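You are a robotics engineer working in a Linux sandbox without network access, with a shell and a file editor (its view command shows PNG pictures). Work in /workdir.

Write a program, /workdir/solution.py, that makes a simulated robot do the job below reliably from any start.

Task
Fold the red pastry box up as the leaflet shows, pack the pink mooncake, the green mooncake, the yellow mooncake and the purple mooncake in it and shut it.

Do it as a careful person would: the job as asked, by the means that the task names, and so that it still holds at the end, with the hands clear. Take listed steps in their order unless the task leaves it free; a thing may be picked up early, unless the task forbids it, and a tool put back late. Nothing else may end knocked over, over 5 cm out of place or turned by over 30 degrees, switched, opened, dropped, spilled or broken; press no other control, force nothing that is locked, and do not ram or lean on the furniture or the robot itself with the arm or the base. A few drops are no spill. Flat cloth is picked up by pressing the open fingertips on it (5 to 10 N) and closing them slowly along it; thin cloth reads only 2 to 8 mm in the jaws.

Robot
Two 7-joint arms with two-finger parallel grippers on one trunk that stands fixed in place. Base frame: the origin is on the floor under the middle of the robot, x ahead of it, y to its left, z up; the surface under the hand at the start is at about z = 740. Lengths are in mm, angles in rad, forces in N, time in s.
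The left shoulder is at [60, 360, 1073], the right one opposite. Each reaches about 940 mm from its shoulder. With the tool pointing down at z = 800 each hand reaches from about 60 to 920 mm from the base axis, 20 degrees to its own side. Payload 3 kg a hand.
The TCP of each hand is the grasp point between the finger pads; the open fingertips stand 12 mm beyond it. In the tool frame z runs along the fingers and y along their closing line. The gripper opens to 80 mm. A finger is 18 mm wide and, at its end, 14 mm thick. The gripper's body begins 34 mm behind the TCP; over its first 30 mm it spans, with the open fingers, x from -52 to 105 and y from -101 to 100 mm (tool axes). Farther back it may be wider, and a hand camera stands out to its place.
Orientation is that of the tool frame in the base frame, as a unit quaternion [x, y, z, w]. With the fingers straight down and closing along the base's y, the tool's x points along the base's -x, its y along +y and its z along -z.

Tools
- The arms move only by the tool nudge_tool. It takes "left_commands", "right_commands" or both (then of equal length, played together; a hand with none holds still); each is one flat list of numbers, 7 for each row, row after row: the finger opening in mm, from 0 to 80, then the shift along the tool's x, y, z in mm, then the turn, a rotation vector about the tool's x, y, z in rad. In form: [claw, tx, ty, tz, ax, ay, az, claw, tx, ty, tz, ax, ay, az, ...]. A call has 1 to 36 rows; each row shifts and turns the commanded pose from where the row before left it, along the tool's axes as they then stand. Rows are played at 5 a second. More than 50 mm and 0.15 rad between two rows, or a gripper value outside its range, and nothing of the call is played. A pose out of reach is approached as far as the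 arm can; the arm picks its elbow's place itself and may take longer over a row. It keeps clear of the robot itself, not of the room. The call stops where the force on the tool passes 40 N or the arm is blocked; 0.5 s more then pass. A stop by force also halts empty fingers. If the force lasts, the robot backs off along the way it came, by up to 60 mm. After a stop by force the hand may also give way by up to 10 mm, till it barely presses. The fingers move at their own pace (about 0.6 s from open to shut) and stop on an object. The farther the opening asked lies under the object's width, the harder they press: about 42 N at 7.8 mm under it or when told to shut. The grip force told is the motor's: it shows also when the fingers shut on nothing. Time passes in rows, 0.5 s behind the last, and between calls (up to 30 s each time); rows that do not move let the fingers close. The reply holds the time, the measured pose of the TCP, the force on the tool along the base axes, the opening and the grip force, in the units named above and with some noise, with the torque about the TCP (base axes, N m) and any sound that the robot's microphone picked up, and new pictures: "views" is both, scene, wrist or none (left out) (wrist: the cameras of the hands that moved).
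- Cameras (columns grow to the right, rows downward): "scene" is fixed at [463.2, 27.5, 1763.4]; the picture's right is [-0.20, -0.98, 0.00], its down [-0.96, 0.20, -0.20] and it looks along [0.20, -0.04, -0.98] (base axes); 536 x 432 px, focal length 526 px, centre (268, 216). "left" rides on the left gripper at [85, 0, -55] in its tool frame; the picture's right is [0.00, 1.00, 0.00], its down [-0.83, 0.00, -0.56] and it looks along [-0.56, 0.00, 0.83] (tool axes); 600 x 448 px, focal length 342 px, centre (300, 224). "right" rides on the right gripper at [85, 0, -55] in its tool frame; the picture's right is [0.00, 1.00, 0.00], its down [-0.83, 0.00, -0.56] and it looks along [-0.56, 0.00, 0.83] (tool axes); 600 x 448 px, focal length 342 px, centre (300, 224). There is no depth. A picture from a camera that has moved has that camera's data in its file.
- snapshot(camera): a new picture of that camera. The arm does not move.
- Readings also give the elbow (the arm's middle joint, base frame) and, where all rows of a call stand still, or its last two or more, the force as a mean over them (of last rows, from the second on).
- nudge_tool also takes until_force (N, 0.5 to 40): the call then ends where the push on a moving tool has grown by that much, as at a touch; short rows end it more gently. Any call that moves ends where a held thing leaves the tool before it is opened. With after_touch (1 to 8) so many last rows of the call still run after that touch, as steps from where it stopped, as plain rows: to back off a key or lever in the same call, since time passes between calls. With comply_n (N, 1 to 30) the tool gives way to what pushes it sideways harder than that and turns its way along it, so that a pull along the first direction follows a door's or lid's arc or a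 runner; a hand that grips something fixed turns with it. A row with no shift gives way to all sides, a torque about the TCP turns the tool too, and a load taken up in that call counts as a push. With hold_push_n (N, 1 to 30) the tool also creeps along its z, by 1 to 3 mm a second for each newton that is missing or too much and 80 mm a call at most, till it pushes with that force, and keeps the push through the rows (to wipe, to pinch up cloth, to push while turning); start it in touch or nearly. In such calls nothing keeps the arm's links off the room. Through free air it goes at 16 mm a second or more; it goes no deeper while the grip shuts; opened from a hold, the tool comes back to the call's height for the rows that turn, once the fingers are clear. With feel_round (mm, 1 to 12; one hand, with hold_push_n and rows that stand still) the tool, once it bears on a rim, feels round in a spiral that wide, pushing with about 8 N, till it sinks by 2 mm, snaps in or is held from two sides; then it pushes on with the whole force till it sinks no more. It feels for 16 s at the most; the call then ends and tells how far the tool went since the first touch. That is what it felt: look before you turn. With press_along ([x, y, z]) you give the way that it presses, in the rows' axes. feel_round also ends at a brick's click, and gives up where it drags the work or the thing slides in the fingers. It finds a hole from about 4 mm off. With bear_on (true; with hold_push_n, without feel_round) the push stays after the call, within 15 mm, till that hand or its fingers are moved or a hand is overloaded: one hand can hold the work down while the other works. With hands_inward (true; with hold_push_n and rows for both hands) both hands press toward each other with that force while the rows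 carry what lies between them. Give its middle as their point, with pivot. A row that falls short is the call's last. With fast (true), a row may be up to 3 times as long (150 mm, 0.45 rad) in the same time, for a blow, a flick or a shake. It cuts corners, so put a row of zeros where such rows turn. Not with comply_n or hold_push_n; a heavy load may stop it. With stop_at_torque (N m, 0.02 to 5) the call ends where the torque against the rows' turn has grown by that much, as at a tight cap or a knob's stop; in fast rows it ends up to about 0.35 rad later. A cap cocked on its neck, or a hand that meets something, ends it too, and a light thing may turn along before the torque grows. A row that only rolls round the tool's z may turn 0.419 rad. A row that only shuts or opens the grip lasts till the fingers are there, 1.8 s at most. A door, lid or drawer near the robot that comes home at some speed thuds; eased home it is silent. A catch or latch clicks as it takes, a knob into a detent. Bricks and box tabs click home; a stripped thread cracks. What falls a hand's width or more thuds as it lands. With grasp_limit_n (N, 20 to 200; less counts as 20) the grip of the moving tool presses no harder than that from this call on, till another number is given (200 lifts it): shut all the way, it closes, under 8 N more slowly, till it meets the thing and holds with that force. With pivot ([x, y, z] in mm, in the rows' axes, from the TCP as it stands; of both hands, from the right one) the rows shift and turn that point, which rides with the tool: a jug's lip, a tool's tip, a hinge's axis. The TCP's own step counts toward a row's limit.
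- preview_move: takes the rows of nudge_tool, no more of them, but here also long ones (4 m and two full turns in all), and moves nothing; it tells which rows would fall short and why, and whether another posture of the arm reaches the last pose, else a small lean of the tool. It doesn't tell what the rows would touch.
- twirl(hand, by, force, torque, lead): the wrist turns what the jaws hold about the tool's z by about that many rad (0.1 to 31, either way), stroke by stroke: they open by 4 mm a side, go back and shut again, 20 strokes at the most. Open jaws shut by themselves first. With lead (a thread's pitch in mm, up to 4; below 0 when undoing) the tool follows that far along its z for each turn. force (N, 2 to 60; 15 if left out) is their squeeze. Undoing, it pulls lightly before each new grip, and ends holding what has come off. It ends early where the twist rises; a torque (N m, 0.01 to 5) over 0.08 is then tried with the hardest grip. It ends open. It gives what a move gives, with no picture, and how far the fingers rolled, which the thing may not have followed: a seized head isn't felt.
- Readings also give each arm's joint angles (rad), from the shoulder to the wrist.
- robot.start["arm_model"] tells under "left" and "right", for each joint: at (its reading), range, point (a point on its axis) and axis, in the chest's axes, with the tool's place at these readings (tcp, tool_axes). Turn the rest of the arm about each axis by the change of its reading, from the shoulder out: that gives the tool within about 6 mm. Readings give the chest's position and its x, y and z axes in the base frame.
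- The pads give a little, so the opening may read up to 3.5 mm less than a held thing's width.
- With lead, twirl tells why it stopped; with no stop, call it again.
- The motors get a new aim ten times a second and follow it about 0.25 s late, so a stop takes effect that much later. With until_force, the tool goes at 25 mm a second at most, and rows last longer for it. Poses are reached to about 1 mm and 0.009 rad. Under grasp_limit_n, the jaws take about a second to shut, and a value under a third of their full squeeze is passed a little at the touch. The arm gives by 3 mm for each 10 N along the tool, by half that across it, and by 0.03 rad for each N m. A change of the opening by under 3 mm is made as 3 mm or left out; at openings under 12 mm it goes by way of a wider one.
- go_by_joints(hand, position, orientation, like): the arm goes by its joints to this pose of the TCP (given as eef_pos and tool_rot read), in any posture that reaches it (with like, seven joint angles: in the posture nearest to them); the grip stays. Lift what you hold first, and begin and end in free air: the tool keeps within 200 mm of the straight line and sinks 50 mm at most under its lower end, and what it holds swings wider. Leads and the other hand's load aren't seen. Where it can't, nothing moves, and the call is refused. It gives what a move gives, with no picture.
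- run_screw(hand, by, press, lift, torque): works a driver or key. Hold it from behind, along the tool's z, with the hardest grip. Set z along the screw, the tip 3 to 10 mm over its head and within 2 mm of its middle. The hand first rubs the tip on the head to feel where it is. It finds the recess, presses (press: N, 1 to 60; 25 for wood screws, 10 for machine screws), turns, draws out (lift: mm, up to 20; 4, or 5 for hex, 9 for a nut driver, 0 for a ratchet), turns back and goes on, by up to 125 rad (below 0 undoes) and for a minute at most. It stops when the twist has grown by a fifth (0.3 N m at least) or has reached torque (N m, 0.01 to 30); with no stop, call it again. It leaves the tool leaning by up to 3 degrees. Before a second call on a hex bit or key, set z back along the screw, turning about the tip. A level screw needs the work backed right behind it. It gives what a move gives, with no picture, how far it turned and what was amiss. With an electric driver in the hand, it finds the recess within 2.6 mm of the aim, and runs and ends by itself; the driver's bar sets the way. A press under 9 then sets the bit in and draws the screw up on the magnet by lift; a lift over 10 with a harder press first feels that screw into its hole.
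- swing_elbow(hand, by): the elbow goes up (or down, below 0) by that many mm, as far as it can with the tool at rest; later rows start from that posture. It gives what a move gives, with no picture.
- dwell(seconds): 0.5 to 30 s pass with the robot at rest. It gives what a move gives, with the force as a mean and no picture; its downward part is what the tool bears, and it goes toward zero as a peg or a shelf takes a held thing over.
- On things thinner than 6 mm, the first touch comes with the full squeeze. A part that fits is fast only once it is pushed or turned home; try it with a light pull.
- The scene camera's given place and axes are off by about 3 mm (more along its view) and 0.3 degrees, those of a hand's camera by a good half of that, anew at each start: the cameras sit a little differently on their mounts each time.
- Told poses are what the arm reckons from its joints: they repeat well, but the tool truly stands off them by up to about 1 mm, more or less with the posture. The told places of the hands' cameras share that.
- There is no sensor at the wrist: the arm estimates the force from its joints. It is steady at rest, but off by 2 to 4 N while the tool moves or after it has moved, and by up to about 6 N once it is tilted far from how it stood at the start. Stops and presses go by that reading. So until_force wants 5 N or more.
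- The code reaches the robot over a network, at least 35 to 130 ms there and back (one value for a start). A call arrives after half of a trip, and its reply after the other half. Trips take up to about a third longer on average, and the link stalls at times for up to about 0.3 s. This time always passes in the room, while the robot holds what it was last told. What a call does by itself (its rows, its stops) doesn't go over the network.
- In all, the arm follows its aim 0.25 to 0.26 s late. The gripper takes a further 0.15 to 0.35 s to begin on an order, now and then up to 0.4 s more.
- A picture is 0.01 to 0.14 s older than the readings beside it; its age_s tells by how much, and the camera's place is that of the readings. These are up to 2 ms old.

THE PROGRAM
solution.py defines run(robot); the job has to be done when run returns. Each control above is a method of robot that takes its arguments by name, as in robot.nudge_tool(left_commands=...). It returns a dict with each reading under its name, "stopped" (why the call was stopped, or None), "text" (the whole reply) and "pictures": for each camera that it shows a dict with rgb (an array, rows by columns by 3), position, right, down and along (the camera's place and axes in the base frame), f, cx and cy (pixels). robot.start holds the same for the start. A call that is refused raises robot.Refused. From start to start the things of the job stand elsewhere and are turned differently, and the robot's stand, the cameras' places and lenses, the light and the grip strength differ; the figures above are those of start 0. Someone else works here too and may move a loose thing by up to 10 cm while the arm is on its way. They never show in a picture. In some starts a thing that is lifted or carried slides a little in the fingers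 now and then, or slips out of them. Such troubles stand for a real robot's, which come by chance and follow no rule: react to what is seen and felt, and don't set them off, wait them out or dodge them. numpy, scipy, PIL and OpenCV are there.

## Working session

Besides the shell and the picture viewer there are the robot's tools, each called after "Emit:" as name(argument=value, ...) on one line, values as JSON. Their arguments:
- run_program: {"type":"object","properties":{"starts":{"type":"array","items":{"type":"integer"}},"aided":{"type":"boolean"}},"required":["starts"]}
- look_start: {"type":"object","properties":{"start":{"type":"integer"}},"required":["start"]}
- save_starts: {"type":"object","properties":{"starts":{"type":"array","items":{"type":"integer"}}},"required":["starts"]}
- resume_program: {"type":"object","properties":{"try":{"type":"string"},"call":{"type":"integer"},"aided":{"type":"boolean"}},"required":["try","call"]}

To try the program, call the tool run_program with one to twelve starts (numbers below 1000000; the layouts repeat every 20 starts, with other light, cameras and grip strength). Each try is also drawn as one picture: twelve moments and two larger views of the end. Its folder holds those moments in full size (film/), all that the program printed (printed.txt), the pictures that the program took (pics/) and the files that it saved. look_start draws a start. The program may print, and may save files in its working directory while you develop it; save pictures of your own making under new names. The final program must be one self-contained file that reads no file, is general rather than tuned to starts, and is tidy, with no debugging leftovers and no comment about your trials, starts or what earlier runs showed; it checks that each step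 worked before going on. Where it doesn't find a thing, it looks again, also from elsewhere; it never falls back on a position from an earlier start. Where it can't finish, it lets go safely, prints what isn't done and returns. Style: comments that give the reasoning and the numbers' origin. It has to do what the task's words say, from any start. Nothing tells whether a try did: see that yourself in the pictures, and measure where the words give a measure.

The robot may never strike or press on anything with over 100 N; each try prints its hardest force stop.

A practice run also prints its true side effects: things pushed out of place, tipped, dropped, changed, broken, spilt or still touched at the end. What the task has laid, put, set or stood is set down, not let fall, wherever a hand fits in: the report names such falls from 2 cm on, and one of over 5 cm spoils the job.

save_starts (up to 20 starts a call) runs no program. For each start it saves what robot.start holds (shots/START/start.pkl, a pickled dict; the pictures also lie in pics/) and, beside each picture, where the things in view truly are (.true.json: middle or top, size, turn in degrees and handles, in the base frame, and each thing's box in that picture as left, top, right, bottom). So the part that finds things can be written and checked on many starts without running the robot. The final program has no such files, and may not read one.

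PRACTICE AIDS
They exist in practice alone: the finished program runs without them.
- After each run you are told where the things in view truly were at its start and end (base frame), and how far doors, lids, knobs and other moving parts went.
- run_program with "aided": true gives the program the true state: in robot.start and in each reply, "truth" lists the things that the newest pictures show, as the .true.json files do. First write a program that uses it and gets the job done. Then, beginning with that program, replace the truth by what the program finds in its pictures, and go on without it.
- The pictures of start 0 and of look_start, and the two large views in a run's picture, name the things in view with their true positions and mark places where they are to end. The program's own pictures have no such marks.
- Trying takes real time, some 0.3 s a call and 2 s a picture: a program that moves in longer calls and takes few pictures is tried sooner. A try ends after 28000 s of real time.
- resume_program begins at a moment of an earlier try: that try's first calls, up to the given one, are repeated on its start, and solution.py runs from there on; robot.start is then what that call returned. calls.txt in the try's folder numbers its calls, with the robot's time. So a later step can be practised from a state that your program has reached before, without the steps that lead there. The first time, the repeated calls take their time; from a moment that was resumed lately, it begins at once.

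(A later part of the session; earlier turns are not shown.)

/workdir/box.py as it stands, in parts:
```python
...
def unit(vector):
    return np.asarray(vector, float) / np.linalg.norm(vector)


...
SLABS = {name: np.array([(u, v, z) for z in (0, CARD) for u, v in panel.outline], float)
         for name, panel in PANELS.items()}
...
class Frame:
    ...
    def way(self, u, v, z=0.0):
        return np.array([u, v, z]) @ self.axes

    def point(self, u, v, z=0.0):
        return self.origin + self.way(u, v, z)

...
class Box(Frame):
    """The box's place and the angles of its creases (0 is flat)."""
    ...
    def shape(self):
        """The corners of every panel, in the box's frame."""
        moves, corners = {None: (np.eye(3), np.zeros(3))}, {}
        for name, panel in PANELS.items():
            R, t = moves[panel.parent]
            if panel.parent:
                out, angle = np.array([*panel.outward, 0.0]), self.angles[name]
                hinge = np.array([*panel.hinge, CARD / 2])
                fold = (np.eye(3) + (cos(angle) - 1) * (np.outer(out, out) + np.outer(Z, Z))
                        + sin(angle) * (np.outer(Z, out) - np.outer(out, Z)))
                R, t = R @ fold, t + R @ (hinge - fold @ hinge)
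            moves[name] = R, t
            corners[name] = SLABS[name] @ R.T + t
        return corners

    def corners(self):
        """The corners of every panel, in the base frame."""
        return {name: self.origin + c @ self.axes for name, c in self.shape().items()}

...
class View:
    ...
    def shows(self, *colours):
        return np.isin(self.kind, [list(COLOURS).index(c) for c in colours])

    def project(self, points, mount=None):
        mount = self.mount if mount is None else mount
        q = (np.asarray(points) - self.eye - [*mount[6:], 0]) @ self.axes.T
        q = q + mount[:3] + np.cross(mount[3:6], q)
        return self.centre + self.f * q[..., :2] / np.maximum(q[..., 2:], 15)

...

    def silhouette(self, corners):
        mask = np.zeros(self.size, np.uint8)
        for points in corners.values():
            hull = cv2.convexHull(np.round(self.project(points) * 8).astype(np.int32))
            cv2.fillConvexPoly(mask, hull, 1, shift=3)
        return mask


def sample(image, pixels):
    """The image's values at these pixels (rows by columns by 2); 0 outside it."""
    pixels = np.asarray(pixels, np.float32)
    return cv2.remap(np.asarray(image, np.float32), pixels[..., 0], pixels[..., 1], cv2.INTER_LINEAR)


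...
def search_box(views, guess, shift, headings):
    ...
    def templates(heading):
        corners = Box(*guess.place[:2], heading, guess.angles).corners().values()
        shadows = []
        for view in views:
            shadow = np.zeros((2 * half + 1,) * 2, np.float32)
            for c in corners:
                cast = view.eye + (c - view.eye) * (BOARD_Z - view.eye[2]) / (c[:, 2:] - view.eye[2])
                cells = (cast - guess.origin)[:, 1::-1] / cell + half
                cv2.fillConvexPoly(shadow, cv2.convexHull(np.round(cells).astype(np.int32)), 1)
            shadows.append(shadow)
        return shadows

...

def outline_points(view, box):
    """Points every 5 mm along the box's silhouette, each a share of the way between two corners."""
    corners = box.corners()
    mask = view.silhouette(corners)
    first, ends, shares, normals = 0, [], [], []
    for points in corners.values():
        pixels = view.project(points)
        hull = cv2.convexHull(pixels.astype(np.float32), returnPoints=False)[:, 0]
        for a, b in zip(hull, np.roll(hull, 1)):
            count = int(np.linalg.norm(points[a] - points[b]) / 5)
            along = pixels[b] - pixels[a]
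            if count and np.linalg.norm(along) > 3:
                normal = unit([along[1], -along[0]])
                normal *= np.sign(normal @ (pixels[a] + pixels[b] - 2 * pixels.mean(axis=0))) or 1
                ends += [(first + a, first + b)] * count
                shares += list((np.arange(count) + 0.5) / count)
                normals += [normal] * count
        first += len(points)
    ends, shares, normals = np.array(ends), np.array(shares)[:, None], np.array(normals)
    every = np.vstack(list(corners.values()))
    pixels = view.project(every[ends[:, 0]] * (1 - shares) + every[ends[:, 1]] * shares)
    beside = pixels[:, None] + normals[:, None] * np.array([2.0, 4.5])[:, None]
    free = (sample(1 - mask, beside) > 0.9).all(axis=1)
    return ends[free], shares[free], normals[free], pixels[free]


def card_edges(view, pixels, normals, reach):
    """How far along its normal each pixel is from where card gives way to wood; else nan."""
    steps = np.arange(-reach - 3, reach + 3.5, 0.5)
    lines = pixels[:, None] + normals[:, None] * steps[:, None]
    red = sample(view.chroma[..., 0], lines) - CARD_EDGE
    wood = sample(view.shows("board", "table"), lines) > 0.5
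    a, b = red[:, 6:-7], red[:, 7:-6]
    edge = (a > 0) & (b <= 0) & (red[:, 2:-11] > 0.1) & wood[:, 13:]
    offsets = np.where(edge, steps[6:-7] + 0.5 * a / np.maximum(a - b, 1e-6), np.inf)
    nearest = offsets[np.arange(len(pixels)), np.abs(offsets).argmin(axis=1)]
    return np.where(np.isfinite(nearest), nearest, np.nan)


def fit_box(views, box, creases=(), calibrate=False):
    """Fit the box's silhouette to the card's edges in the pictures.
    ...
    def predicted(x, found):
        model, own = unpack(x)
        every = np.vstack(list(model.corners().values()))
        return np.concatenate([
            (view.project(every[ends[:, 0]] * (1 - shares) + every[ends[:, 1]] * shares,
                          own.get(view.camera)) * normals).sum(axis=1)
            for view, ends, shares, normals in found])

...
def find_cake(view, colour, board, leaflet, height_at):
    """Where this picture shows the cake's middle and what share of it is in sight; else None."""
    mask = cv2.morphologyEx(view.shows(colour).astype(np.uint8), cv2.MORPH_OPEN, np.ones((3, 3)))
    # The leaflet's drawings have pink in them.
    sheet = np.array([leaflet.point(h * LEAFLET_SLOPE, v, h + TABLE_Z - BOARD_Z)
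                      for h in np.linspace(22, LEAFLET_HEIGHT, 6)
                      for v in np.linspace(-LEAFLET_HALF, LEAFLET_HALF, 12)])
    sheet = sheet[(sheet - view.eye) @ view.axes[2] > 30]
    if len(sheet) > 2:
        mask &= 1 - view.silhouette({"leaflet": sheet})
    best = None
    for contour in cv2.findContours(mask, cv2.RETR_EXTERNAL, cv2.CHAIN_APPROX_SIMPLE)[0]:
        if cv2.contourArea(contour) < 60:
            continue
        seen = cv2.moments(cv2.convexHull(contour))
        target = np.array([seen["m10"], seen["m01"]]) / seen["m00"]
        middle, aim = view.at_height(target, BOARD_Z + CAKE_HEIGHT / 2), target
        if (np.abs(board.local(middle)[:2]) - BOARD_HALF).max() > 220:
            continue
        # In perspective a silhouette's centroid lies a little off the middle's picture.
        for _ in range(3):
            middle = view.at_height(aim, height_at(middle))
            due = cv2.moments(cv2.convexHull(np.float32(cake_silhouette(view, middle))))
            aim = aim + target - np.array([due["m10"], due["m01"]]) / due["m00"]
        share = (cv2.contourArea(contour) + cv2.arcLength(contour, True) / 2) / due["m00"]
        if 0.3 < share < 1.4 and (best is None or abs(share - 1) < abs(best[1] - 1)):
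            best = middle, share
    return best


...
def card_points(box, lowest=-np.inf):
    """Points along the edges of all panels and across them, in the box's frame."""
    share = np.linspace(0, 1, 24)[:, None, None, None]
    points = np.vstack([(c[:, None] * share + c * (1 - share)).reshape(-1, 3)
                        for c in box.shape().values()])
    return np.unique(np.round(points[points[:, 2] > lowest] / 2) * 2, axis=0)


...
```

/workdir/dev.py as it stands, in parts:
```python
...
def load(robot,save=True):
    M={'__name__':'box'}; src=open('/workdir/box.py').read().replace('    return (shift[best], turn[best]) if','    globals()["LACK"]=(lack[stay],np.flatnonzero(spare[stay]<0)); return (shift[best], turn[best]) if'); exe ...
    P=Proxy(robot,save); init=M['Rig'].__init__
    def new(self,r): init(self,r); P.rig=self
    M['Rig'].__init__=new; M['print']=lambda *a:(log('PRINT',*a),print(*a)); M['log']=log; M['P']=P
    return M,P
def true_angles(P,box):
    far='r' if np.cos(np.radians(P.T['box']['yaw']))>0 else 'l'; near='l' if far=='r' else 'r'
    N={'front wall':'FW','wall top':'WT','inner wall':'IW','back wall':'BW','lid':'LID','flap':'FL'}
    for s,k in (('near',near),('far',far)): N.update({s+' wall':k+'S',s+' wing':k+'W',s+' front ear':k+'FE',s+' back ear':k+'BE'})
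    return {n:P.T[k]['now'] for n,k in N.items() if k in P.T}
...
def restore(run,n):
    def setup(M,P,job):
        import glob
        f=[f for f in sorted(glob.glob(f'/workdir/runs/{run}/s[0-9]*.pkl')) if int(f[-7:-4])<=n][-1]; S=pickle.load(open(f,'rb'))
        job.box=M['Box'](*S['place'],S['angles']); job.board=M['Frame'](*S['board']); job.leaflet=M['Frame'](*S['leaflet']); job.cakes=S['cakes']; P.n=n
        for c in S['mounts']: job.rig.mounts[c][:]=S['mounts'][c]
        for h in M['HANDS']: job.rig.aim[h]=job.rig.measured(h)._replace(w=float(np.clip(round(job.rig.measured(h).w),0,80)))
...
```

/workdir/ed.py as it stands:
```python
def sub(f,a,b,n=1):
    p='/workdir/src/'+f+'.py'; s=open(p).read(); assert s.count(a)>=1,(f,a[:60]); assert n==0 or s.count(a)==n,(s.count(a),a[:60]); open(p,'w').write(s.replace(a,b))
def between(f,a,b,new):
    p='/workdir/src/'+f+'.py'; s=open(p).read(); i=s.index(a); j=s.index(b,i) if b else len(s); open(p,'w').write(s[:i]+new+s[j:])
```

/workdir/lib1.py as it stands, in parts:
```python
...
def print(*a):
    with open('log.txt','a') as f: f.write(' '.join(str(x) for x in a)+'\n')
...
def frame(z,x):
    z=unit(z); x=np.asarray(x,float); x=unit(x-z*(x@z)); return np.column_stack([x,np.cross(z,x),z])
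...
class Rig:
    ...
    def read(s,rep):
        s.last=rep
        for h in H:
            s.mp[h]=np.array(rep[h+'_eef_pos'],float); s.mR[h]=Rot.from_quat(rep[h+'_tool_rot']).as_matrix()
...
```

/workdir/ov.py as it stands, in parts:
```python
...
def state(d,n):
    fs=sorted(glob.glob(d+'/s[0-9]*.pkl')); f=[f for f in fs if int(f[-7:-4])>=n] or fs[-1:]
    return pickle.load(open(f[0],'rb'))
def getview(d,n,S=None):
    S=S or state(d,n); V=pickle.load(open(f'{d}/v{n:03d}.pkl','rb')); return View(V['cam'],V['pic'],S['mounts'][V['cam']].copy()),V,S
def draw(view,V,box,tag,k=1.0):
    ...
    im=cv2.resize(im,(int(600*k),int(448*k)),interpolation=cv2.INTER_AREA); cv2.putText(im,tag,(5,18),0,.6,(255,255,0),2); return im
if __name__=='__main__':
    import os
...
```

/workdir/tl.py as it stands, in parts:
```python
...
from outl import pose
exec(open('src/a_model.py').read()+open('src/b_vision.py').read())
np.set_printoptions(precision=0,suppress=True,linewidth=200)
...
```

```bash
cd /workdir && K=1.0 python3 ov.py 061_start5 428 422 423 473; cat > t1.py <<'E'
from ov import *
np.set_printoptions(precision=1,suppress=True,linewidth=200)
d='runs/061_start5'
v,V,S=getview(d,428); print(V['pose'],S['place'],S['angles']); print({k:t.get('now') for k,t in V['truth'].items() if 'now' in t})
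for n in (422,423): print(getview(d,n)[1]['pose'])
b=Box(*state(d,423)['place'],S['angles'])
for cr in ([],['back wall'],['back wall','lid'],['near wing','far wing'],['near wing','far wing','flap'],['near wing','far wing','flap','back wall','lid']):
    r,a=fit_box([v],b,cr); print(cr,r.place-V['pose'],a,[round(r.angles[c]) for c in cr])
E
python3 t1.py
```

```text
[543.3  68.1 -89.2] [544.4  72.3 270.9] {'front wall': np.float64(89.5019073000067), 'wall top': 90, 'inner wall': 90, 'back wall': 0.0, 'lid': 0.0, 'flap': np.float64(72.95464549664838), 'near wall': np.float64(92.17167443720447), 'near wing': np.float64(100.29718311141497), 'near front ear': 90, 'near back ear': 93, 'far wall': np.float64(89.495753669362), 'far wing': np.float64(99.69243886897152), 'far front ear': 90, 'far back ear': 93}
{'WT': 89.4, 'FW': 90.0, 'IW': 89.8, 'rFE': 89.6, 'lFE': 89.6, 'rS': 90.9, 'lS': 91.4, 'rBE': 94.1, 'lBE': 93.5}
[543.3  68.1 -89.2]
[543.3  68.1 -89.2]
[] [  1.1   4.2 360. ] 155 []
['back wall'] [  1.1   3.3 360. ] 159 [1]
['back wall', 'lid'] [  1.2   1.7 360. ] 188 [-3, 5]
['near wing', 'far wing'] [  0.7   4.1 359.8] 173 [101, 97]
['near wing', 'far wing', 'flap'] [  0.9   2.9 359.7] 202 [101, 97, 76]
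['near wing', 'far wing', 'flap', 'back wall', 'lid'] [  1.1   2.8 359.8] 188 [101, 97, 73, -4, 6]
```

View /workdir/v/a.png

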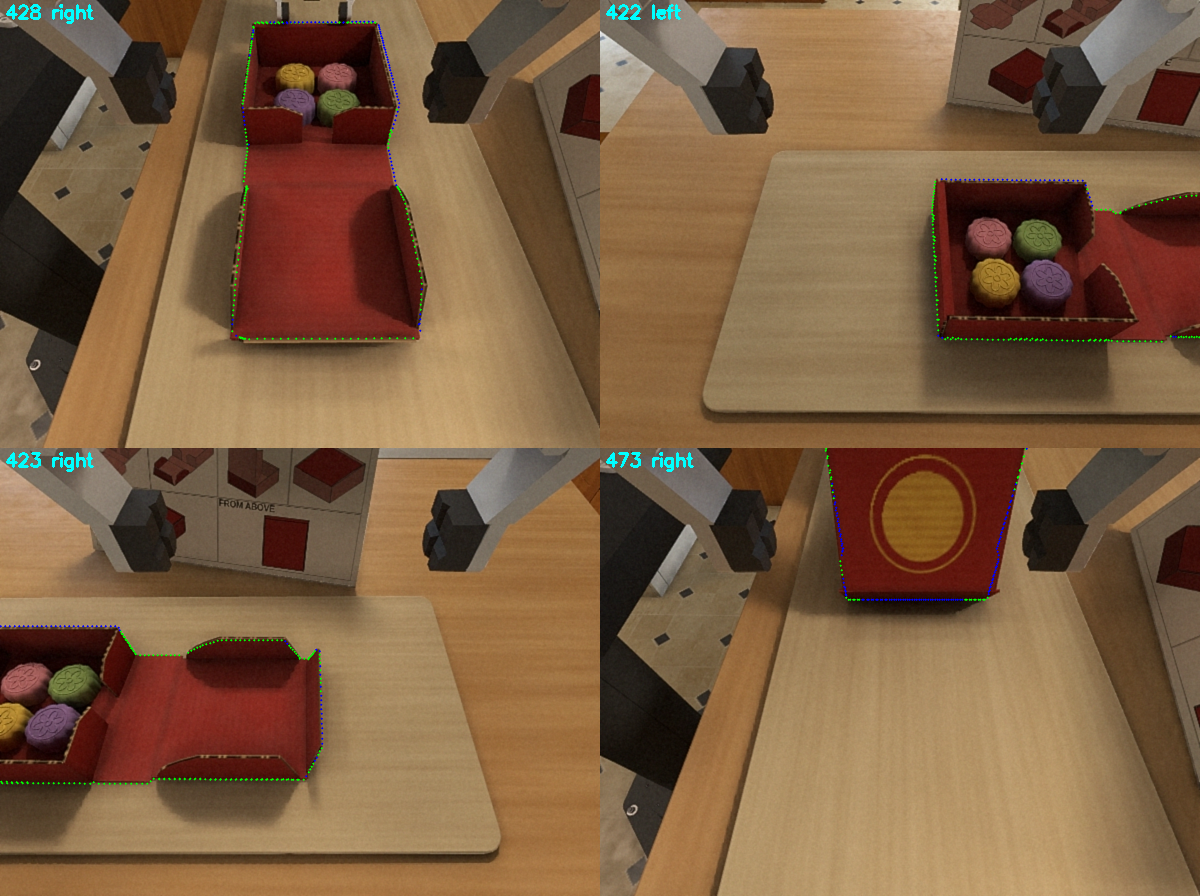

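```bash
cd /workdir && cat > t2.py <<'E'
import sys,glob,pickle,cv2,numpy as np,re,dev
from multiprocessing import Pool
src=open('/workdir/box.py').read()
def cases():
    C=[]
    for d in sorted(glob.glob('runs/06[1]_*'))+sorted(glob.glob('runs/05[0-8]_*')):
        ss=sorted(int(f[-7:-4]) for f in glob.glob(d+'/s[0-9]*.pkl')); vs={int(f[-7:-4]) for f in glob.glob(d+'/v[0-9]*.pkl')}
        T={}
        allv={n:pickle.load(open(f'{d}/v{n:03d}.pkl','rb')) for n in sorted(vs)}
        for n in ss:
            g=[n]
            while g[0]-1 in vs: g.insert(0,g[0]-1)
            if n not in vs or any(allv[k]['pose'] is None for k in g): continue
            T={}
            for k in sorted(vs):
                if k<=n: T.update(allv[k]['truth'])
            S=pickle.load(open(f'{d}/s{n:03d}.pkl','rb'))
            class P: pass
            P.T=T
            if 'box' not in T: continue
            A=dev.true_angles(P,None)
            C.append((d,g,S,A,np.mean([allv[k]['pose'][:2] for k in g],axis=0),allv[g[0]]['pose'][2],allv[g[0]]['where']))
    return C
def work(a):
    share,(d,g,S,A,xy,h,where)=a
    M={}
    s=src.replace('''    corners = box.corners()
    mask = view.silhouette(corners)
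    first''','''    corners = box.corners(view.eye)
    mask = view.silhouette(corners)
    first''').replace('''    def corners(self):
        """The corners of every panel, in the base frame."""
        return {name: self.origin + c @ self.axes for name, c in self.shape().items()}''','''    def corners(self,eye=None):
        C={name: self.origin + c @ self.axes for name, c in self.shape().items()}
        if eye is not None:
            for name,c in C.items():
                n=len(c)//2; d=c[n]-c[0]
                if (eye-c[0])@d>0: c[:n]+=d*SHARE
                else: c[n:]-=d*SHARE
        return C''').replace('''        every = np.vstack(list(model.corners().values()))
        return np.concatenate([
            (view.project(every[ends[:, 0]] * (1 - shares) + every[ends[:, 1]] * shares,
                          own.get(view.camera)) * normals).sum(axis=1)
            for view, ends, shares, normals in found])''','''        return np.concatenate([
            (view.project(every[ends[:, 0]] * (1 - shares) + every[ends[:, 1]] * shares,
                          own.get(view.camera)) * normals).sum(axis=1)
            for view, ends, shares, normals in found for every in [np.vstack(list(model.corners(view.eye).values()))]])''')
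    exec(s,M); M['SHARE']=share
    views=[]
    for k in g:
        V=pickle.load(open(f'{d}/v{k:03d}.pkl','rb')); views.append(M['View'](V['cam'],V['pic'],S['mounts'][V['cam']].copy()))
    ang={**S['angles'],**A}
    b=M['Box'](*S['place'],ang); r,ag=M['fit_box'](views,b)
    e=r.way(0,0); e=np.array([*(r.place[:2]-xy),0])@r.axes.T
    return e[0],e[1],M['wrapped'](r.place[2]-h),ag
if __name__=='__main__':
    C=cases(); print(len(C)); pickle.dump(C,open('v/cases.pkl','wb'))
    R={}
    with Pool(8) as p:
        for share in (0,0.5,0.98): R[share]=np.array(p.map(work,[(share,c) for c in C]))
    stage=lambda A:'flat' if A.get('near wall',0)<40 else 'walls' if A.get('front wall',0)<40 else 'tray' if A.get('far wing',0)<40 else 'wings' if A.get('flap',0)<40 else 'flap' if A.get('back wall',0)<20 else 'shut'
    keys=[(stage(c[3]),c[6].split('<')[0],len(c[1])) for c in C]
    for k in sorted(set(keys)):
        m=np.array([q==k for q in keys])
        print('%-28s %2d'%(' '.join(map(str,k)),m.sum()),' | '.join('u%5.1f±%.1f v%5.1f±%.1f n%3d'%(r[m,0].mean(),r[m,0].std(),r[m,1].mean(),r[m,1].std(),r[m,3].mean()) for r in R.values()))
E
nproc; time OMP_NUM_THREADS=1 python3 t2.py
```

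```text
2
167
flap check_held 2             8 u -0.6±1.3 v -0.3±0.7 n257 | u -0.3±1.0 v -0.2±0.9 n297 | u -0.0±0.9 v -0.3±0.9 n305
flap look 1                   2 u  2.2±0.2 v -0.2±0.4 n 74 | u  1.2±0.6 v -0.5±0.4 n 71 | u  0.7±0.6 v -0.5±0.3 n103
flap look 2                   1 u  0.4±0.0 v  0.2±0.0 n 66 | u -0.5±0.0 v  0.3±0.0 n 68 | u -0.8±0.0 v  0.4±0.0 n116
flap overview 2              21 u -0.4±0.7 v -1.0±0.3 n304 | u -0.1±0.7 v -0.6±0.3 n363 | u  0.1±0.6 v -0.0±0.3 n328
flap pin 1                    2 u -0.1±0.6 v -3.5±0.3 n107 | u -0.2±0.5 v -1.9±0.2 n166 | u -0.2±0.6 v -0.6±0.4 n254
flat look 1                   1 u -1.0±0.0 v  0.8±0.0 n188 | u -1.0±0.0 v  0.5±0.0 n189 | u -1.0±0.0 v  0.3±0.0 n187
flat overview 2               4 u -0.3±0.5 v -0.5±0.5 n401 | u -0.5±0.5 v -0.4±0.5 n405 | u -0.8±0.5 v -0.4±0.5 n400
flat pin 1                    4 u -0.3±0.4 v -0.4±0.5 n194 | u -0.3±0.4 v -0.7±0.5 n200 | u -0.3±0.4 v -1.0±0.5 n200
shut look 2                   1 u -0.3±0.0 v -0.2±0.0 n187 | u  0.3±0.0 v -0.0±0.0 n179 | u  0.6±0.0 v -0.4±0.0 n224
shut overview 2               2 u  0.2±0.1 v -0.6±0.0 n259 | u  0.5±0.1 v -0.7±0.0 n207 | u  0.7±0.1 v -0.8±0.0 n224
shut pin 1                    1 u -0.9±0.0 v -1.4±0.0 n120 | u -0.1±0.0 v -0.8±0.0 n103 | u -0.4±0.0 v -1.6±0.0 n 72
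tray front_wall:1057 1        5 u -0.5±1.1 v -0.2±0.6 n123 | u  0.2±0.2 v -0.4±0.5 n109 | u  0.1±0.3 v -0.3±0.6 n151
tray look 1                   6 u -0.0±0.9 v  0.2±0.6 n170 | u -0.3±0.6 v  0.3±0.5 n194 | u -0.4±0.5 v  0.4±0.5 n221
tray look 2                   2 u -0.5±0.7 v -0.2±0.3 n390 | u -0.4±0.7 v  0.0±0.3 n425 | u -0.2±0.7 v  0.1±0.2 n467
tray overview 2              18 u -0.7±0.7 v -0.3±0.4 n365 | u -0.4±0.6 v -0.4±0.5 n377 | u -0.1±0.6 v -0.3±0.5 n344
tray pin 1                    8 u -0.4±0.6 v -0.0±0.4 n164 | u -0.4±0.6 v  0.1±0.3 n177 | u -0.3±0.6 v  0.2±0.3 n218
walls front_wall:1050 1       1 u -0.6±0.0 v  1.0±0.0 n127 | u -0.7±0.0 v  0.1±0.0 n135 | u -0.6±0.0 v  0.4±0.0 n169
walls front_wall:1057 1       5 u  0.3±0.3 v  0.5±0.6 n123 | u  0.3±0.3 v -0.4±0.6 n134 | u  0.3±0.2 v -0.1±0.6 n167
walls look 1                 26 u -0.0±1.2 v -0.1±0.6 n143 | u -0.2±0.6 v -0.4±0.6 n174 | u -0.2±0.5 v -0.4±0.6 n181
walls look 2                  1 u  0.6±0.0 v -0.6±0.0 n364 | u  0.6±0.0 v -0.5±0.0 n442 | u  0.6±0.0 v -0.3±0.0 n465
walls overview 2             23 u -0.2±0.6 v -0.5±0.5 n389 | u -0.2±0.6 v -0.4±0.5 n383 | u -0.1±0.6 v -0.4±0.5 n371
walls pin 1                  14 u -0.4±0.6 v -0.1±0.6 n156 | u -0.4±0.6 v -0.3±0.5 n196 | u -0.4±0.6 v -0.3±0.7 n212
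wings look 1                  3 u -0.7±0.7 v  0.0±0.3 n110 | u -0.5±0.8 v  0.3±0.3 n153 | u -0.5±0.7 v  0.3±0.3 n219
wings overview 2              4 u -1.0±0.6 v -0.3±0.2 n362 | u -0.6±0.6 v -0.6±0.4 n395 | u -0.3±0.5 v -0.4±0.4 n345
wings pin 1                   4 u  1.0±0.7 v -0.2±0.3 n 55 | u  0.7±0.6 v  0.3±0.3 n 73 | u  0.2±0.6 v  0.8±0.3 n114
real	0m57.901s
user	1m45.308s
sys	0m5.333s
```

```bash
cd /workdir && cat ed.py && python3 - <<'E'
from ed import *
sub('b_vision','''    def silhouette(self, corners):
        mask = np.zeros(self.size, np.uint8)
        for points in corners.values():
''','''    def silhouette(self, bodies):
        mask = np.zeros(self.size, np.uint8)
        for points in bodies:
''')
between('b_vision','def outline_points(view, box):','def card_edges','''def outline_points(view, box):
    """Points every 5 mm along the red silhouette, each a share of the way between two corners.

    The card's cut edges are brown, so of each panel only the face toward the camera counts.
    """
    corners, faces, first = box.corners(), [], 0
    for points in corners:
        count = len(points) // 2
        upper = (view.eye - points[0]) @ (points[count] - points[0]) > 0
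        faces.append(first + upper * count + np.arange(count))
        first += 2 * count
    every = np.vstack(corners)
    pixels = view.project(every)
    ends, shares, normals = [], [], []
    for face in faces:
        hull = face[cv2.convexHull(np.float32(pixels[face]), returnPoints=False)[:, 0]]
        for a, b in zip(hull, np.roll(hull, 1)):
            count = int(np.linalg.norm(every[a] - every[b]) / 5)
            along = pixels[b] - pixels[a]
            if count and np.linalg.norm(along) > 3:
                normal = unit([along[1], -along[0]])
                outward = pixels[a] + pixels[b] - 2 * pixels[face].mean(axis=0)
                ends += [(a, b)] * count
                shares += list((np.arange(count) + 0.5) / count)
                normals += [normal if normal @ outward >= 0 else -normal] * count
    ends, shares, normals = np.array(ends), np.array(shares)[:, None], np.array(normals)
    pixels = view.project(every[ends[:, 0]] * (1 - shares) + every[ends[:, 1]] * shares)
    beside = pixels[:, None] + normals[:, None] * np.array([2.0, 4.5])[:, None]
    free = (sample(1 - view.silhouette(every[face] for face in faces), beside) > 0.9).all(axis=1)
    return ends[free], shares[free], normals[free], pixels[free]


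''')
sub('b_vision','np.vstack(list(model.corners().values()))','np.vstack(model.corners())')
sub('b_vision','guess.angles).corners().values()','guess.angles).corners()')
sub('b_vision','view.silhouette({"leaflet": sheet})','view.silhouette([sheet])')
sub('a_model','''        return {name: self.origin + c @ self.axes for name, c in self.shape().items()}''','''        return [self.origin + c @ self.axes for c in self.shape()]''')
sub('a_model','''        moves, corners = {None: (np.eye(3), np.zeros(3))}, {}''','''        moves, corners = {None: (np.eye(3), np.zeros(3))}, []''')
sub('a_model','''            corners[name] = SLABS[name] @ R.T + t''','''            corners.append(SLABS[name] @ R.T + t)''')
sub('d_plan','for c in box.shape().values()])','for c in box.shape()])')
E
./mk; grep -n "def outline_points" -A3 box.py | head; grep -n "def card_edges" box.py
cat > t3.py <<'E'
import sys,glob,pickle,cv2,numpy as np,re,dev
from multiprocessing import Pool
src=open('/workdir/box.py').read(); M={}; exec(src,M)
C=pickle.load(open('v/cases.pkl','rb'))
def work(c):
    d,g,S,A,xy,h,where=c
    L=open(d+'/log.txt').read().split('\n')
    prev=[f for f in sorted(glob.glob(d+'/s[0-9]*.pkl')) if int(f[-7:-4])<g[0]]
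    if not prev: return []
    S0=pickle.load(open(prev[-1],'rb'))
    cr=[k for k in S['angles'] if S['angles'][k]!=S0['angles'][k] and S['angles'][k]!=round(S['angles'][k])]
    views=[]
    for k in g:
        V=pickle.load(open(f'{d}/v{k:03d}.pkl','rb')); views.append(M['View'](V['cam'],V['pic'],S['mounts'][V['cam']].copy()))
    if not cr: return []
    b=M['Box'](*S['place'],S['angles']); r,ag=M['fit_box'](views,b,cr)
    return [(k,where.split('<')[0],r.angles[k]-A[k],S['angles'][k]-A[k],A[k],ag/sum(len(M['outline_points'](v,r)[0]) for v in views)) for k in cr if k in A]
with Pool(2) as p: R=sum(p.map(work,C),[])
for k in sorted({r[:2] for r in R}):
    print(k,' '.join('%.0f/%.0f@%.0f'%r[2:5] for r in R if r[:2]==k),'agree min %.2f'%min(r[5] for r in R if r[:2]==k))
E
OMP_NUM_THREADS=1 python3 t3.py
```

```text
def sub(f,a,b,n=1):
    p='/workdir/src/'+f+'.py'; s=open(p).read(); assert s.count(a)>=1,(f,a[:60]); assert n==0 or s.count(a)==n,(s.count(a),a[:60]); open(p,'w').write(s.replace(a,b))
def between(f,a,b,new):
    p='/workdir/src/'+f+'.py'; s=open(p).read(); i=s.index(a); j=s.index(b,i) if b else len(s); open(p,'w').write(s[:i]+new+s[j:])
292:def outline_points(view, box):
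293-    """Points every 5 mm along the red silhouette, each a share of the way between two corners.
294-
295-    The card's cut edges are brown, so of each panel only the face toward the camera counts.
324:def card_edges(view, pixels, normals, reach):
('far back ear', 'look') -1/-1@-10 91/91@-10 -1/-1@-10 90/91@-10 1/1@1 -1/-1@-14 95/96@-14 agree min 0.53
('far back ear', 'pin') -3/-1@-10 -2/-1@-10 -3/-1@-14 agree min 0.61
('far front ear', 'look') -10/-10@0 1/-0@82 -12/-11@-0 1/0@81 4/1@-0 -16/-15@-0 -1/-1@83 -11/-11@0 agree min 0.40
('far front ear', 'pin') -3/-0@-9 -3/-1@-10 -2/-1@-14 agree min 0.40
('far wall', 'look') -1/3@86 -1/3@86 23/21@0 -1/3@88 -1/3@87 agree min 0.50
('far wing', 'look') 1/6@94 -3/1@95 -1/4@94 agree min 0.63
('flap', 'look') -0/-1@74 -1/-1@74 agree min 0.32
('front wall', 'look') 2/2@1 0/0@90 50/52@0 -0/-0@90 agree min 0.47
('lid', 'look') -48/-57@54 -5/-5@93 agree min 0.54
('near back ear', 'look') 12/12@-21 100/102@-21 0/0@-20 100/101@-20 2/2@0 0/9@-23 101/104@-23 100/101@-20 agree min 0.58
('near back ear', 'pin') -5/-2@-21 -5/-2@-20 -6/-2@-23 -6/-2@-20 agree min 0.60
('near front ear', 'look') -21/-21@-0 -1/-0@82 -21/-20@-0 1/0@-0 -24/-23@-0 -1/-0@82 -1/-0@-20 agree min 0.41
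('near front ear', 'pin') -3/-0@-20 -3/-0@-20 -3/0@-23 agree min 0.40
('near wall', 'look') -0/3@89 -0/3@89 1/1@18 -0/3@90 -0/3@89 agree min 0.69
('near wing', 'look') 0/3@97 29/29@93 -1/-1@10 -0/3@95 agree min 0.81
```

```bash
cd /workdir && cat > t4.py <<'E'
import sys,glob,pickle,cv2,numpy as np,re,dev,time
from multiprocessing import Pool
src=open('/workdir/box.py').read(); M={}; exec(src,M)
C=[c for c in pickle.load(open('v/cases.pkl','rb')) if '061' in c[0]][::2]
def bare(views,box):
    ins=[cv2.erode(v.silhouette(box.corners()),np.ones((9,9)))>0 for v in views]
    wood=sum(v.shows('board','table')[m].sum() for v,m in zip(views,ins)); card=sum(v.shows('card')[m].sum() for v,m in zip(views,ins))
    return wood/max(wood+card,1)
def work(c):
    d,g,S,A,xy,h,where=c
    views=[]
    for k in g:
        V=pickle.load(open(f'{d}/v{k:03d}.pkl','rb')); views.append(M['View'](V['cam'],V['pic'],S['mounts'][V['cam']].copy()))
    b=M['Box'](*S['place'],S['angles']); r,ag=M['fit_box'](views,b)
    out=[(0,0,bare(views,r),ag/sum(len(M['outline_points'](v,r)[0]) for v in views))]
    for s in (-70,-30,30,70):
        q=M['Box'](*r.point(0,s)[:2],r.place[2],r.angles); r2,ag=M['fit_box'](views,q)
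        out.append((s,np.linalg.norm(r2.origin-r.origin),bare(views,r2),ag/max(1,sum(len(M['outline_points'](v,r2)[0]) for v in views))))
    t=time.process_time(); box=q
    for shift, turn in ((130, 30), (30, 6)):
        box = M['search_box'](views, box, shift, box.place[2] + np.linspace(-turn, turn, 13))
    t=time.process_time()-t; r3,_=M['fit_box'](views,box)
    return d[-6:],g,where[:10],out,t,np.linalg.norm(r3.origin-r.origin)
with Pool(2) as p: R=p.map(work,C)
print('good fits bare',np.sort([r[3][0][2] for r in R]).round(3)[-20:]); print('agree',np.sort([r[3][0][3] for r in R]).round(2)[:20])
bad=[o for r in R for o in r[3][1:] if o[1]>3]; print(len(bad),'stuck of',4*len(R)); print('bare',np.sort([o[2] for o in bad]).round(3)[:30]); print('agree',np.sort([o[3] for o in bad]).round(2)[-20:])
print('search time',np.mean([r[4] for r in R]),'fail',[(r[:3],round(r[5])) for r in R if r[5]>2])
E
OMP_NUM_THREADS=1 python3 t4.py
```

```text
good fits bare [0.  0.  0.  0.  0.  0.  0.  0.  0.  0.  0.  0.  0.1 0.1 0.1 0.1 0.3 0.4 0.4 0.5]
agree [0.3 0.4 0.4 0.4 0.4 0.4 0.4 0.4 0.4 0.4 0.4 0.4 0.4 0.5 0.5 0.5 0.5 0.6 0.6 0.6]
131 stuck of 204
bare [0. 0. 0. 0. 0. 0. 0. 0. 0. 0. 0. 0. 0. 0. 0. 0. 0. 0. 0. 0. 0. 0. 0. 0. 0. 0. 0. 0. 0. 0.]
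agree [0.4 0.4 0.4 0.4 0.4 0.4 0.5 0.5 0.5 0.5 0.5 0.5 0.5 0.5 0.5 0.5 0.5 0.5 0.5 0.5]
search time 0.09349919147058827 fail [(('start0', [153], 'front_wall'), 112), (('start0', [170], 'front_wall'), 87), (('start0', [187], 'front_wall'), 85), (('start5', [291], 'pin<lid_fl'), 243)]
```

```bash
cd /workdir && for r in 065_start9 067_start0; do echo $r; head -40 runs/$r/printed.txt; done; ./st 061_start5 5 70 | cut -c1-130
```

```text
065_start9
z14 w0: z15.4 w9.0/44 F7 90.0 70.3 109.8 
z14 w18: z15.4 w18.0/0 F1 89.8 69.8 108.4 
z14 w13: z15.5 w13.2/0 F1 89.8 69.8 108.4 
z10 w13: z10.8 w13.2/0 F4 89.8 69.8 108.4 
z7 w13: z10.7 w13.2/0 F12 89.8 69.9 108.2 
z4 w13: z10.6 w13.2/0 F20 89.8 70.1 108.0 
z4 w10: z10.4 w9.2/38 F19 90.0 72.5 107.7 
z1 w10: z10.3 w9.2/39 F25 90.0 72.7 107.5 
z-2 w10: z10.3 w9.2/39 F32 90.0 73.2 107.0 
z-3.5 w10: z10.1 w9.2/39 F34 90.0 74.2 106.0 
z-3.5 w20: z10.2 w20.2/0 F0 89.7 75.1 103.9 
z14 w20: z14.1 w20.2/0 F1 89.5 90.9 88.3 click, click
z90 w30: z90.2 w30.2/0 F0 89.5 90.9 88.3 
067_start0
z14 w14: z16.2 w14.5/2 F3 89.3 71.9 101.2 
z14 w0: z16.5 w9.2/20 F3 90.0 70.8 109.3 
z14 w0: z16.5 w9.2/20 F3 90.0 70.9 109.2 
z9 w0: z16.2 w9.2/19 F17 90.0 71.1 109.1 
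z6 w0: z15.9 w9.2/20 F23 90.0 73.9 106.3 
z3 w0: z14.9 w9.5/21 F27 90.0 80.1 100.3 click, click
z14 w0: z14.5 w9.5/20 F3 89.8 80.1 100.3 
z14 w13: z14.5 w13.5/0 F2 89.6 79.6 99.4 
z4 w13: z10.7 w13.5/0 F16 90.5 80.5 98.7 
z4 w0: z10.5 w9.5/23 F15 89.6 83.0 97.5 
z2 w0: z10.7 w9.5/23 F20 89.6 83.0 97.5 
z14 w0: z14.4 w9.5/24 F1 89.6 83.0 97.5 
z14 w14: z14.4 w14.5/0 F1 89.5 82.3 96.8 
z4 w14: z10.7 w14.5/0 F13 90.5 82.5 96.7 
z2 w14: z10.0 w14.5/0 F17 90.5 87.3 91.9 
z0 w14: z9.8 w14.5/0 F19 90.5 88.7 90.5 
z-2 w14: z9.8 w14.5/0 F24 90.5 88.8 90.4 
z-4 w14: z9.8 w14.5/0 F28 90.5 88.9 90.3 
z14 w14: z15.1 w14.5/0 F0 89.5 88.9 90.3 
z14 w20: z15.1 w20.5/0 F0 89.5 88.9 90.3 
z90 w30: z90.5 w30.5/0 F-1 89.5 88.9 90.3 
/workdir/runs/061_start5
STEP 5 the front wall call 107
108 travel<overview:606 t242 l e-1,1,-1 F1,2,1 r e0,0,0 F3,0,-2 | 
FIT moved 0.6 err 1.3,0.9,0.1 
PLAN None lack 0.0 []
111 travel<front_wall:606 t248 l e0,0,0 F-2,3,0 r e-1,0,0 F2,1,0 | 
112 front_wall:1055 t249 r e0,-1,0 F3,1,0 w2.9/23.1 | lS=90
113 front_wall:1056 t250 r e1,-1,5 F0,0,10 w2.9/23.4 | 
FIT moved 0.7 err 0.5,0.2,0.2 
115 travel<feel_edge:606 t255 l e0,2,0 F1,1,2 (r e1,-1,5 F1,1,8 | 
116 feel_edge<front_wall:911 t257 l e0,0,2 F1,0,5 (r e1,-1,5 F2,1,8 | 
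117 feel_edge<front_wall:919 t259 l e-1,2,1 F0,7,1 (r e1,-1,5 F2,0,9 | 
118 feel_edge<front_wall:919 t260 l e0,3,0 F-4,10,2 (r e2,-2,5 F2,-3,9 | box=567,79,750,182,t0
119 feel_edge<front_wall:919 t261 l e-1,4,0 F-3,10,2 (r e3,-4,5 F3,-5,9 | box=568,77,750,182,t0
120 feel_edge<front_wall:919 t262 l e-1,4,0 F-2,10,1 (r e3,-4,5 F3,-6,9 | 
121 front_wall:1060 t270 l e0,1,1 F0,3,0 (r e2,-1,5 F4,-1,7 | WT=5 box=568,80,750,181,t0
122 front_wall:1064 t273 l e0,0,2 F-1,1,2 (r e2,-1,5 F4,-1,8 | 
123 front_wall:1066 t275 l e0,1,2 F0,0,2 (r e2,-1,5 F3,0,8 | 
124 front_wall:1067 t279 l e0,0,2 F0,0,1 (r e2,-1,5 F4,0,7 | 
125 front_wall:1069 t280 r e1,-1,1 F4,1,0 w2.9/22.7 | 
126 front_wall:1070 t281 r e0,-1,-1 F2,2,-2 | lS=87
127 front_wall:1071 t282 r e1,-1,0 F5,1,0 | 
128 front_wall:1076 t284 l e0,0,2 F1,-1,1 | 
129 front_wall:1076 t284 l e1,0,1 F-1,0,2 | 
130 front_wall:1076 t286 l e1,0,2 F1,2,2 | 
131 front_wall:1076 t286 l e1,0,3 F-1,1,8 | 
132 front_wall:1076 t288 l e1,0,5 F-3,2,12 | 
133 front_wall:1080 t291 l e0,0,2 F-1,0,0 | 
134 front_wall:1076 t293 l e0,0,2 F-1,-1,1 | 
135 front_wall:1076 t294 l e1,1,1 F0,0,1 | 
136 front_wall:1076 t295 l e1,0,2 F2,1,2 | 
137 front_wall:1076 t296 l e1,1,4 F-1,2,6 | 
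138 front_wall:1076 t297 l e1,1,5 F-3,3,11 | 
139 front_wall:1080 t300 l e0,0,1 F-1,2,-2 | 
140 front_wall:1076 t302 l e0,0,2 F0,2,1 | 
141 front_wall:1076 t303 l e0,0,2 F1,1,2 | 
142 front_wall:1076 t304 l e0,0,1 F0,0,2 | 
143 front_wall:1076 t305 l e0,1,4 F-2,1,7 | 
144 front_wall:1076 t306 l e0,1,5 F-4,2,12 | 
145 front_wall:1080 t310 l e0,0,2 F-1,0,1 | 
146 front_wall:1076 t311 l e0,0,1 F1,2,3 | 
147 front_wall:1076 t312 l e0,0,0 F0,0,2 | 
148 front_wall:1076 t313 l e0,0,1 F-1,1,2 | 
149 front_wall:1076 t314 l e0,0,3 F-3,3,6 | 
150 front_wall:1076 t315 l e1,0,5 F-5,4,11 | 
151 front_wall:1080 t319 l e0,0,1 F0,1,1 | 
152 front_wall:1084 t321 l e0,0,2 F1,0,2 | 
153 front_wall:1085 t322 l e1,0,4 F-4,3,11 | 
154 front_wall:1086 t324 l e0,1,1 F1,0,0 | 
155 travel<look:606 t328 l e0,1,1 F1,0,1 r e1,-1,0 F4,-2,1 | 
FIT moved 0.7 err 0.4,0.7,0.2 front wall 3(1)
PRINT the front wall: the front wall's tabs did not take
158 let_go:1386 t330 l e0,1,0 F0,0,1 | 
159 let_go:1387 t330 l e0,1,0 F0,0,1 | 
160 let_go:1386 t332 r e0,-1,0 F4,-2,1 | 
161 let_go:1387 t333 r e0,-1,0 F4,-2,1 | 
162 travel<overview:606 t337 l e0,0,-1 F0,0,1 r e-1,-1,0 F3,-1,0 | 
FIT moved 0.1 err 0.3,0.9,0.4 
PLAN None lack 0.0 []
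165 travel<front_wall:606 t343 l e1,0,-1 F-1,0,0 r e1,-2,-1 F2,0,-3 | 
166 front_wall:1055 t344 r e0,-1,1 F2,0,-1 w2.9/22.6 | lS=90 box=566,81,751,181,t0
167 front_wall:1056 t345 r e0,-1,6 F2,1,9 w2.9/22.9 | 
FIT moved 0.5 err 0.3,-0.0,0.1 
169 travel<feel_edge:606 t350 l e-1,1,0 F0,1,2 (r e0,-1,6 F1,0,8 | 
170 feel_edge<front_wall:911 t352 l e0,0,2 F0,1,6 (r e0,-1,6 F2,1,8 | 
171 feel_edge<front_wall:919 t354 l e0,2,1 F-2,5,1 (r e0,-1,6 F2,0,8 | 
172 feel_edge<front_wall:919 t355 l e0,3,1 F-1,10,2 (r e1,-3,5 F2,-4,8 | box=567,78,750,181,t0
173 feel_edge<front_wall:919 t356 l e-1,3,0 F-2,9,2 (r e2,-4,6 F2,-5,8 | box=568,76,750,182,t0
174 feel_edge<front_wall:919 t357 l e-1,4,0 F-2,12,-1 (r e2,-5,6 F2,-6,8 | 
PRINT the front wall: the card's edge is not where it was seen
175 let_go:1386 t358 l e0,1,1 F0,4,-1 (r e2,-5,6 F2,-6,8 | 
```

```bash
cd /workdir && for r in 062_start5 063_start5; do echo $r; head -40 runs/$r/printed.txt | cut -c1-220; ls runs/$r; done; cat runs/063_start5/solution.py 2>/dev/null | head -40
```

```text
062_start5
outer 0 z0.3 e1.3 F6 4.8>4.8 | z0.3 e0.5 F8 5.1>5.1 | z0.5 e0.3 F13 5.8>5.8 |
outer -6 z0.5 e0.3 F6 5.2>5.2 | z0.2 e0.7 F9 6.6>6.6 | z0.3 e0.7 F15 7.1>7.1 |
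outer 2 z1.3 e-0.4 F4 3.6>3.6 | z1.4 e-0.1 F9 4.9>4.9 | z0.9 e0.2 F14 4.1>4.2 |
side 0 z0.3 e-0.1 F7 1.0>1.0 | stopped in row 5 (left hand):  z0.4 e3.8 F2 0.3>0.3 |
side 3 z1.1 e2.8 F0 0.4>0.4 | stopped in row 6 (left hand):  z1.3 e2.7 F5 0.2>0.2 |
pad 3 z0.7 e2.7 F0 0.1>0.1 | z0.6 e3.0 F1 -0.0>-0.0 | z0.7 e3.9 F3 0.1>0.1 |
pad 5 z1.1 e2.8 F2 0.1>0.1 | z1.2 e3.3 F2 -0.0>-0.0 | z1.1 e3.4 F0 0.0>0.0 |
calls.txt
film
film.png
log.txt
pics
printed.txt
solution.py
063_start5
outer 0 z0.4 e0.5 F3 3.6 dz0.0 | z0.3 e1.1 F5 5.2 dz-1.2 | z0.3 e0.3 F7 5.5 dz-1.0 | z0.2 e0.1 F11 5.6 dz-2.1 |
outer -4 z0.2 e0.0 F4 3.9 dz-0.9 | z0.1 e0.3 F5 4.7 dz-1.0 | z0.2 e-0.1 F10 5.4 dz-1.5 | z0.4 e0.0 F11 6.9 dz-1.7 |
outer -8 z0.1 e0.2 F3 2.6 dz-0.9 | z0.2 e0.3 F4 3.3 dz-1.1 | z0.1 e0.5 F9 6.4 dz-2.0 | z0.0 e0.2 F10 7.1 dz-1.9 |
outer -12 z0.4 e0.3 F3 2.6 dz-0.2 | z0.3 e0.1 F4 3.6 dz-0.7 | z0.1 e0.1 F8 4.9 dz-0.7 | z0.3 e-0.2 F13 5.6 dz-2.3 |
outer -17 z0.2 e-0.2 F7 3.6 dz-1.5 | z0.3 e0.0 F4 3.3 dz-1.0 | z0.3 e-0.3 F12 4.7 dz-1.6 | z0.3 e0.0 F10 5.4 dz-0.8 |
outer -24 z0.2 e-0.8 F3 1.3 dz-0.1 | z0.1 e-1.1 F9 2.9 dz-1.4 | z0.3 e-0.2 F9 4.8 dz-0.2 | z0.0 e-0.6 F13 5.5 dz-2.1 |
calls.txt
film
film.png
log.txt
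pics
printed.txt
solution.py
import sys; sys.path.insert(0,'/workdir')
import dev,numpy as np
def run(robot):
    M,P=dev.load(robot,False); Job=M['Job']; job=Job(P); job.survey(); rig=job.rig; Z=M['Z']; Pose=M['Pose']; oe=M['outer_edge']
    holding=lambda: job.box.pose((0,165,3),job.box.tool((0,1),(0,25)),80)
    rear,front=job.box.rear,job.box.front
    job.pin(rear,holding,28,(-4,0))
    def variant(kind,lean):
        def at(s,z):
            b=job.box
            if kind=='outer': R=b.tool((0,-1),(-lean,0)); return b.pose((-76.5+s,20,z),R,0,oe(b,R,0,(1,0)))
            if kind=='side': R=b.tool((-1,0),(-lean,0)); return b.pose((-76.5+s,-30,z),R,0,(-9,0,12))
            if kind=='pad': R=b.tool((0,-1),(-lean,0)); return b.pose((-76.5+s,20,z),R,70,(0,-35*np.sign(R[:,1]@b.u),12))
        return at
    key='rS'
    for kind,lean in (('outer',0),('outer',-4),('outer',-8),('outer',-12),('outer',-17),('outer',-24)):
        at=variant(kind,lean); o=[]
        for push in (0.5,1.2,2.5,4):
            try:
                job.look([front])
                rig.travel({front:at(-59,8)})
                for z in (-1.5,-3.5,-0):
                    rig.move(front,at(-59,z if z else -5),step=1.7)
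                    if rig.give(front)[2]>.5: break
                z+=rig.give(front)[2]-.1
                rig.move(front,at(-50,z),step=1.5); hb=-rig.give(front)@job.box.u; e=-50-hb
                rig.move(front,at(e+push,z),step=1.5); F=-rig.force(front)@job.box.u
                rig.move(front,*[at(e+push+h*h/106,z+h) for h in (2.5,5,7.5,9)]); a=P.T[key]['now']; rig.dwell(2); b=P.T[key]['now']
                o.append('z%.1f e%.1f F%.0f %.1f dz%.1f |'%(z,e+53,F,b,rig.give(front)[2]))
                rig.move(front,at(-62,10),at(-62,30))
            except M['Trouble'] as t: o.append(str(t)[:30])
        print(kind,lean,*o)
    rig.release(rear)
```

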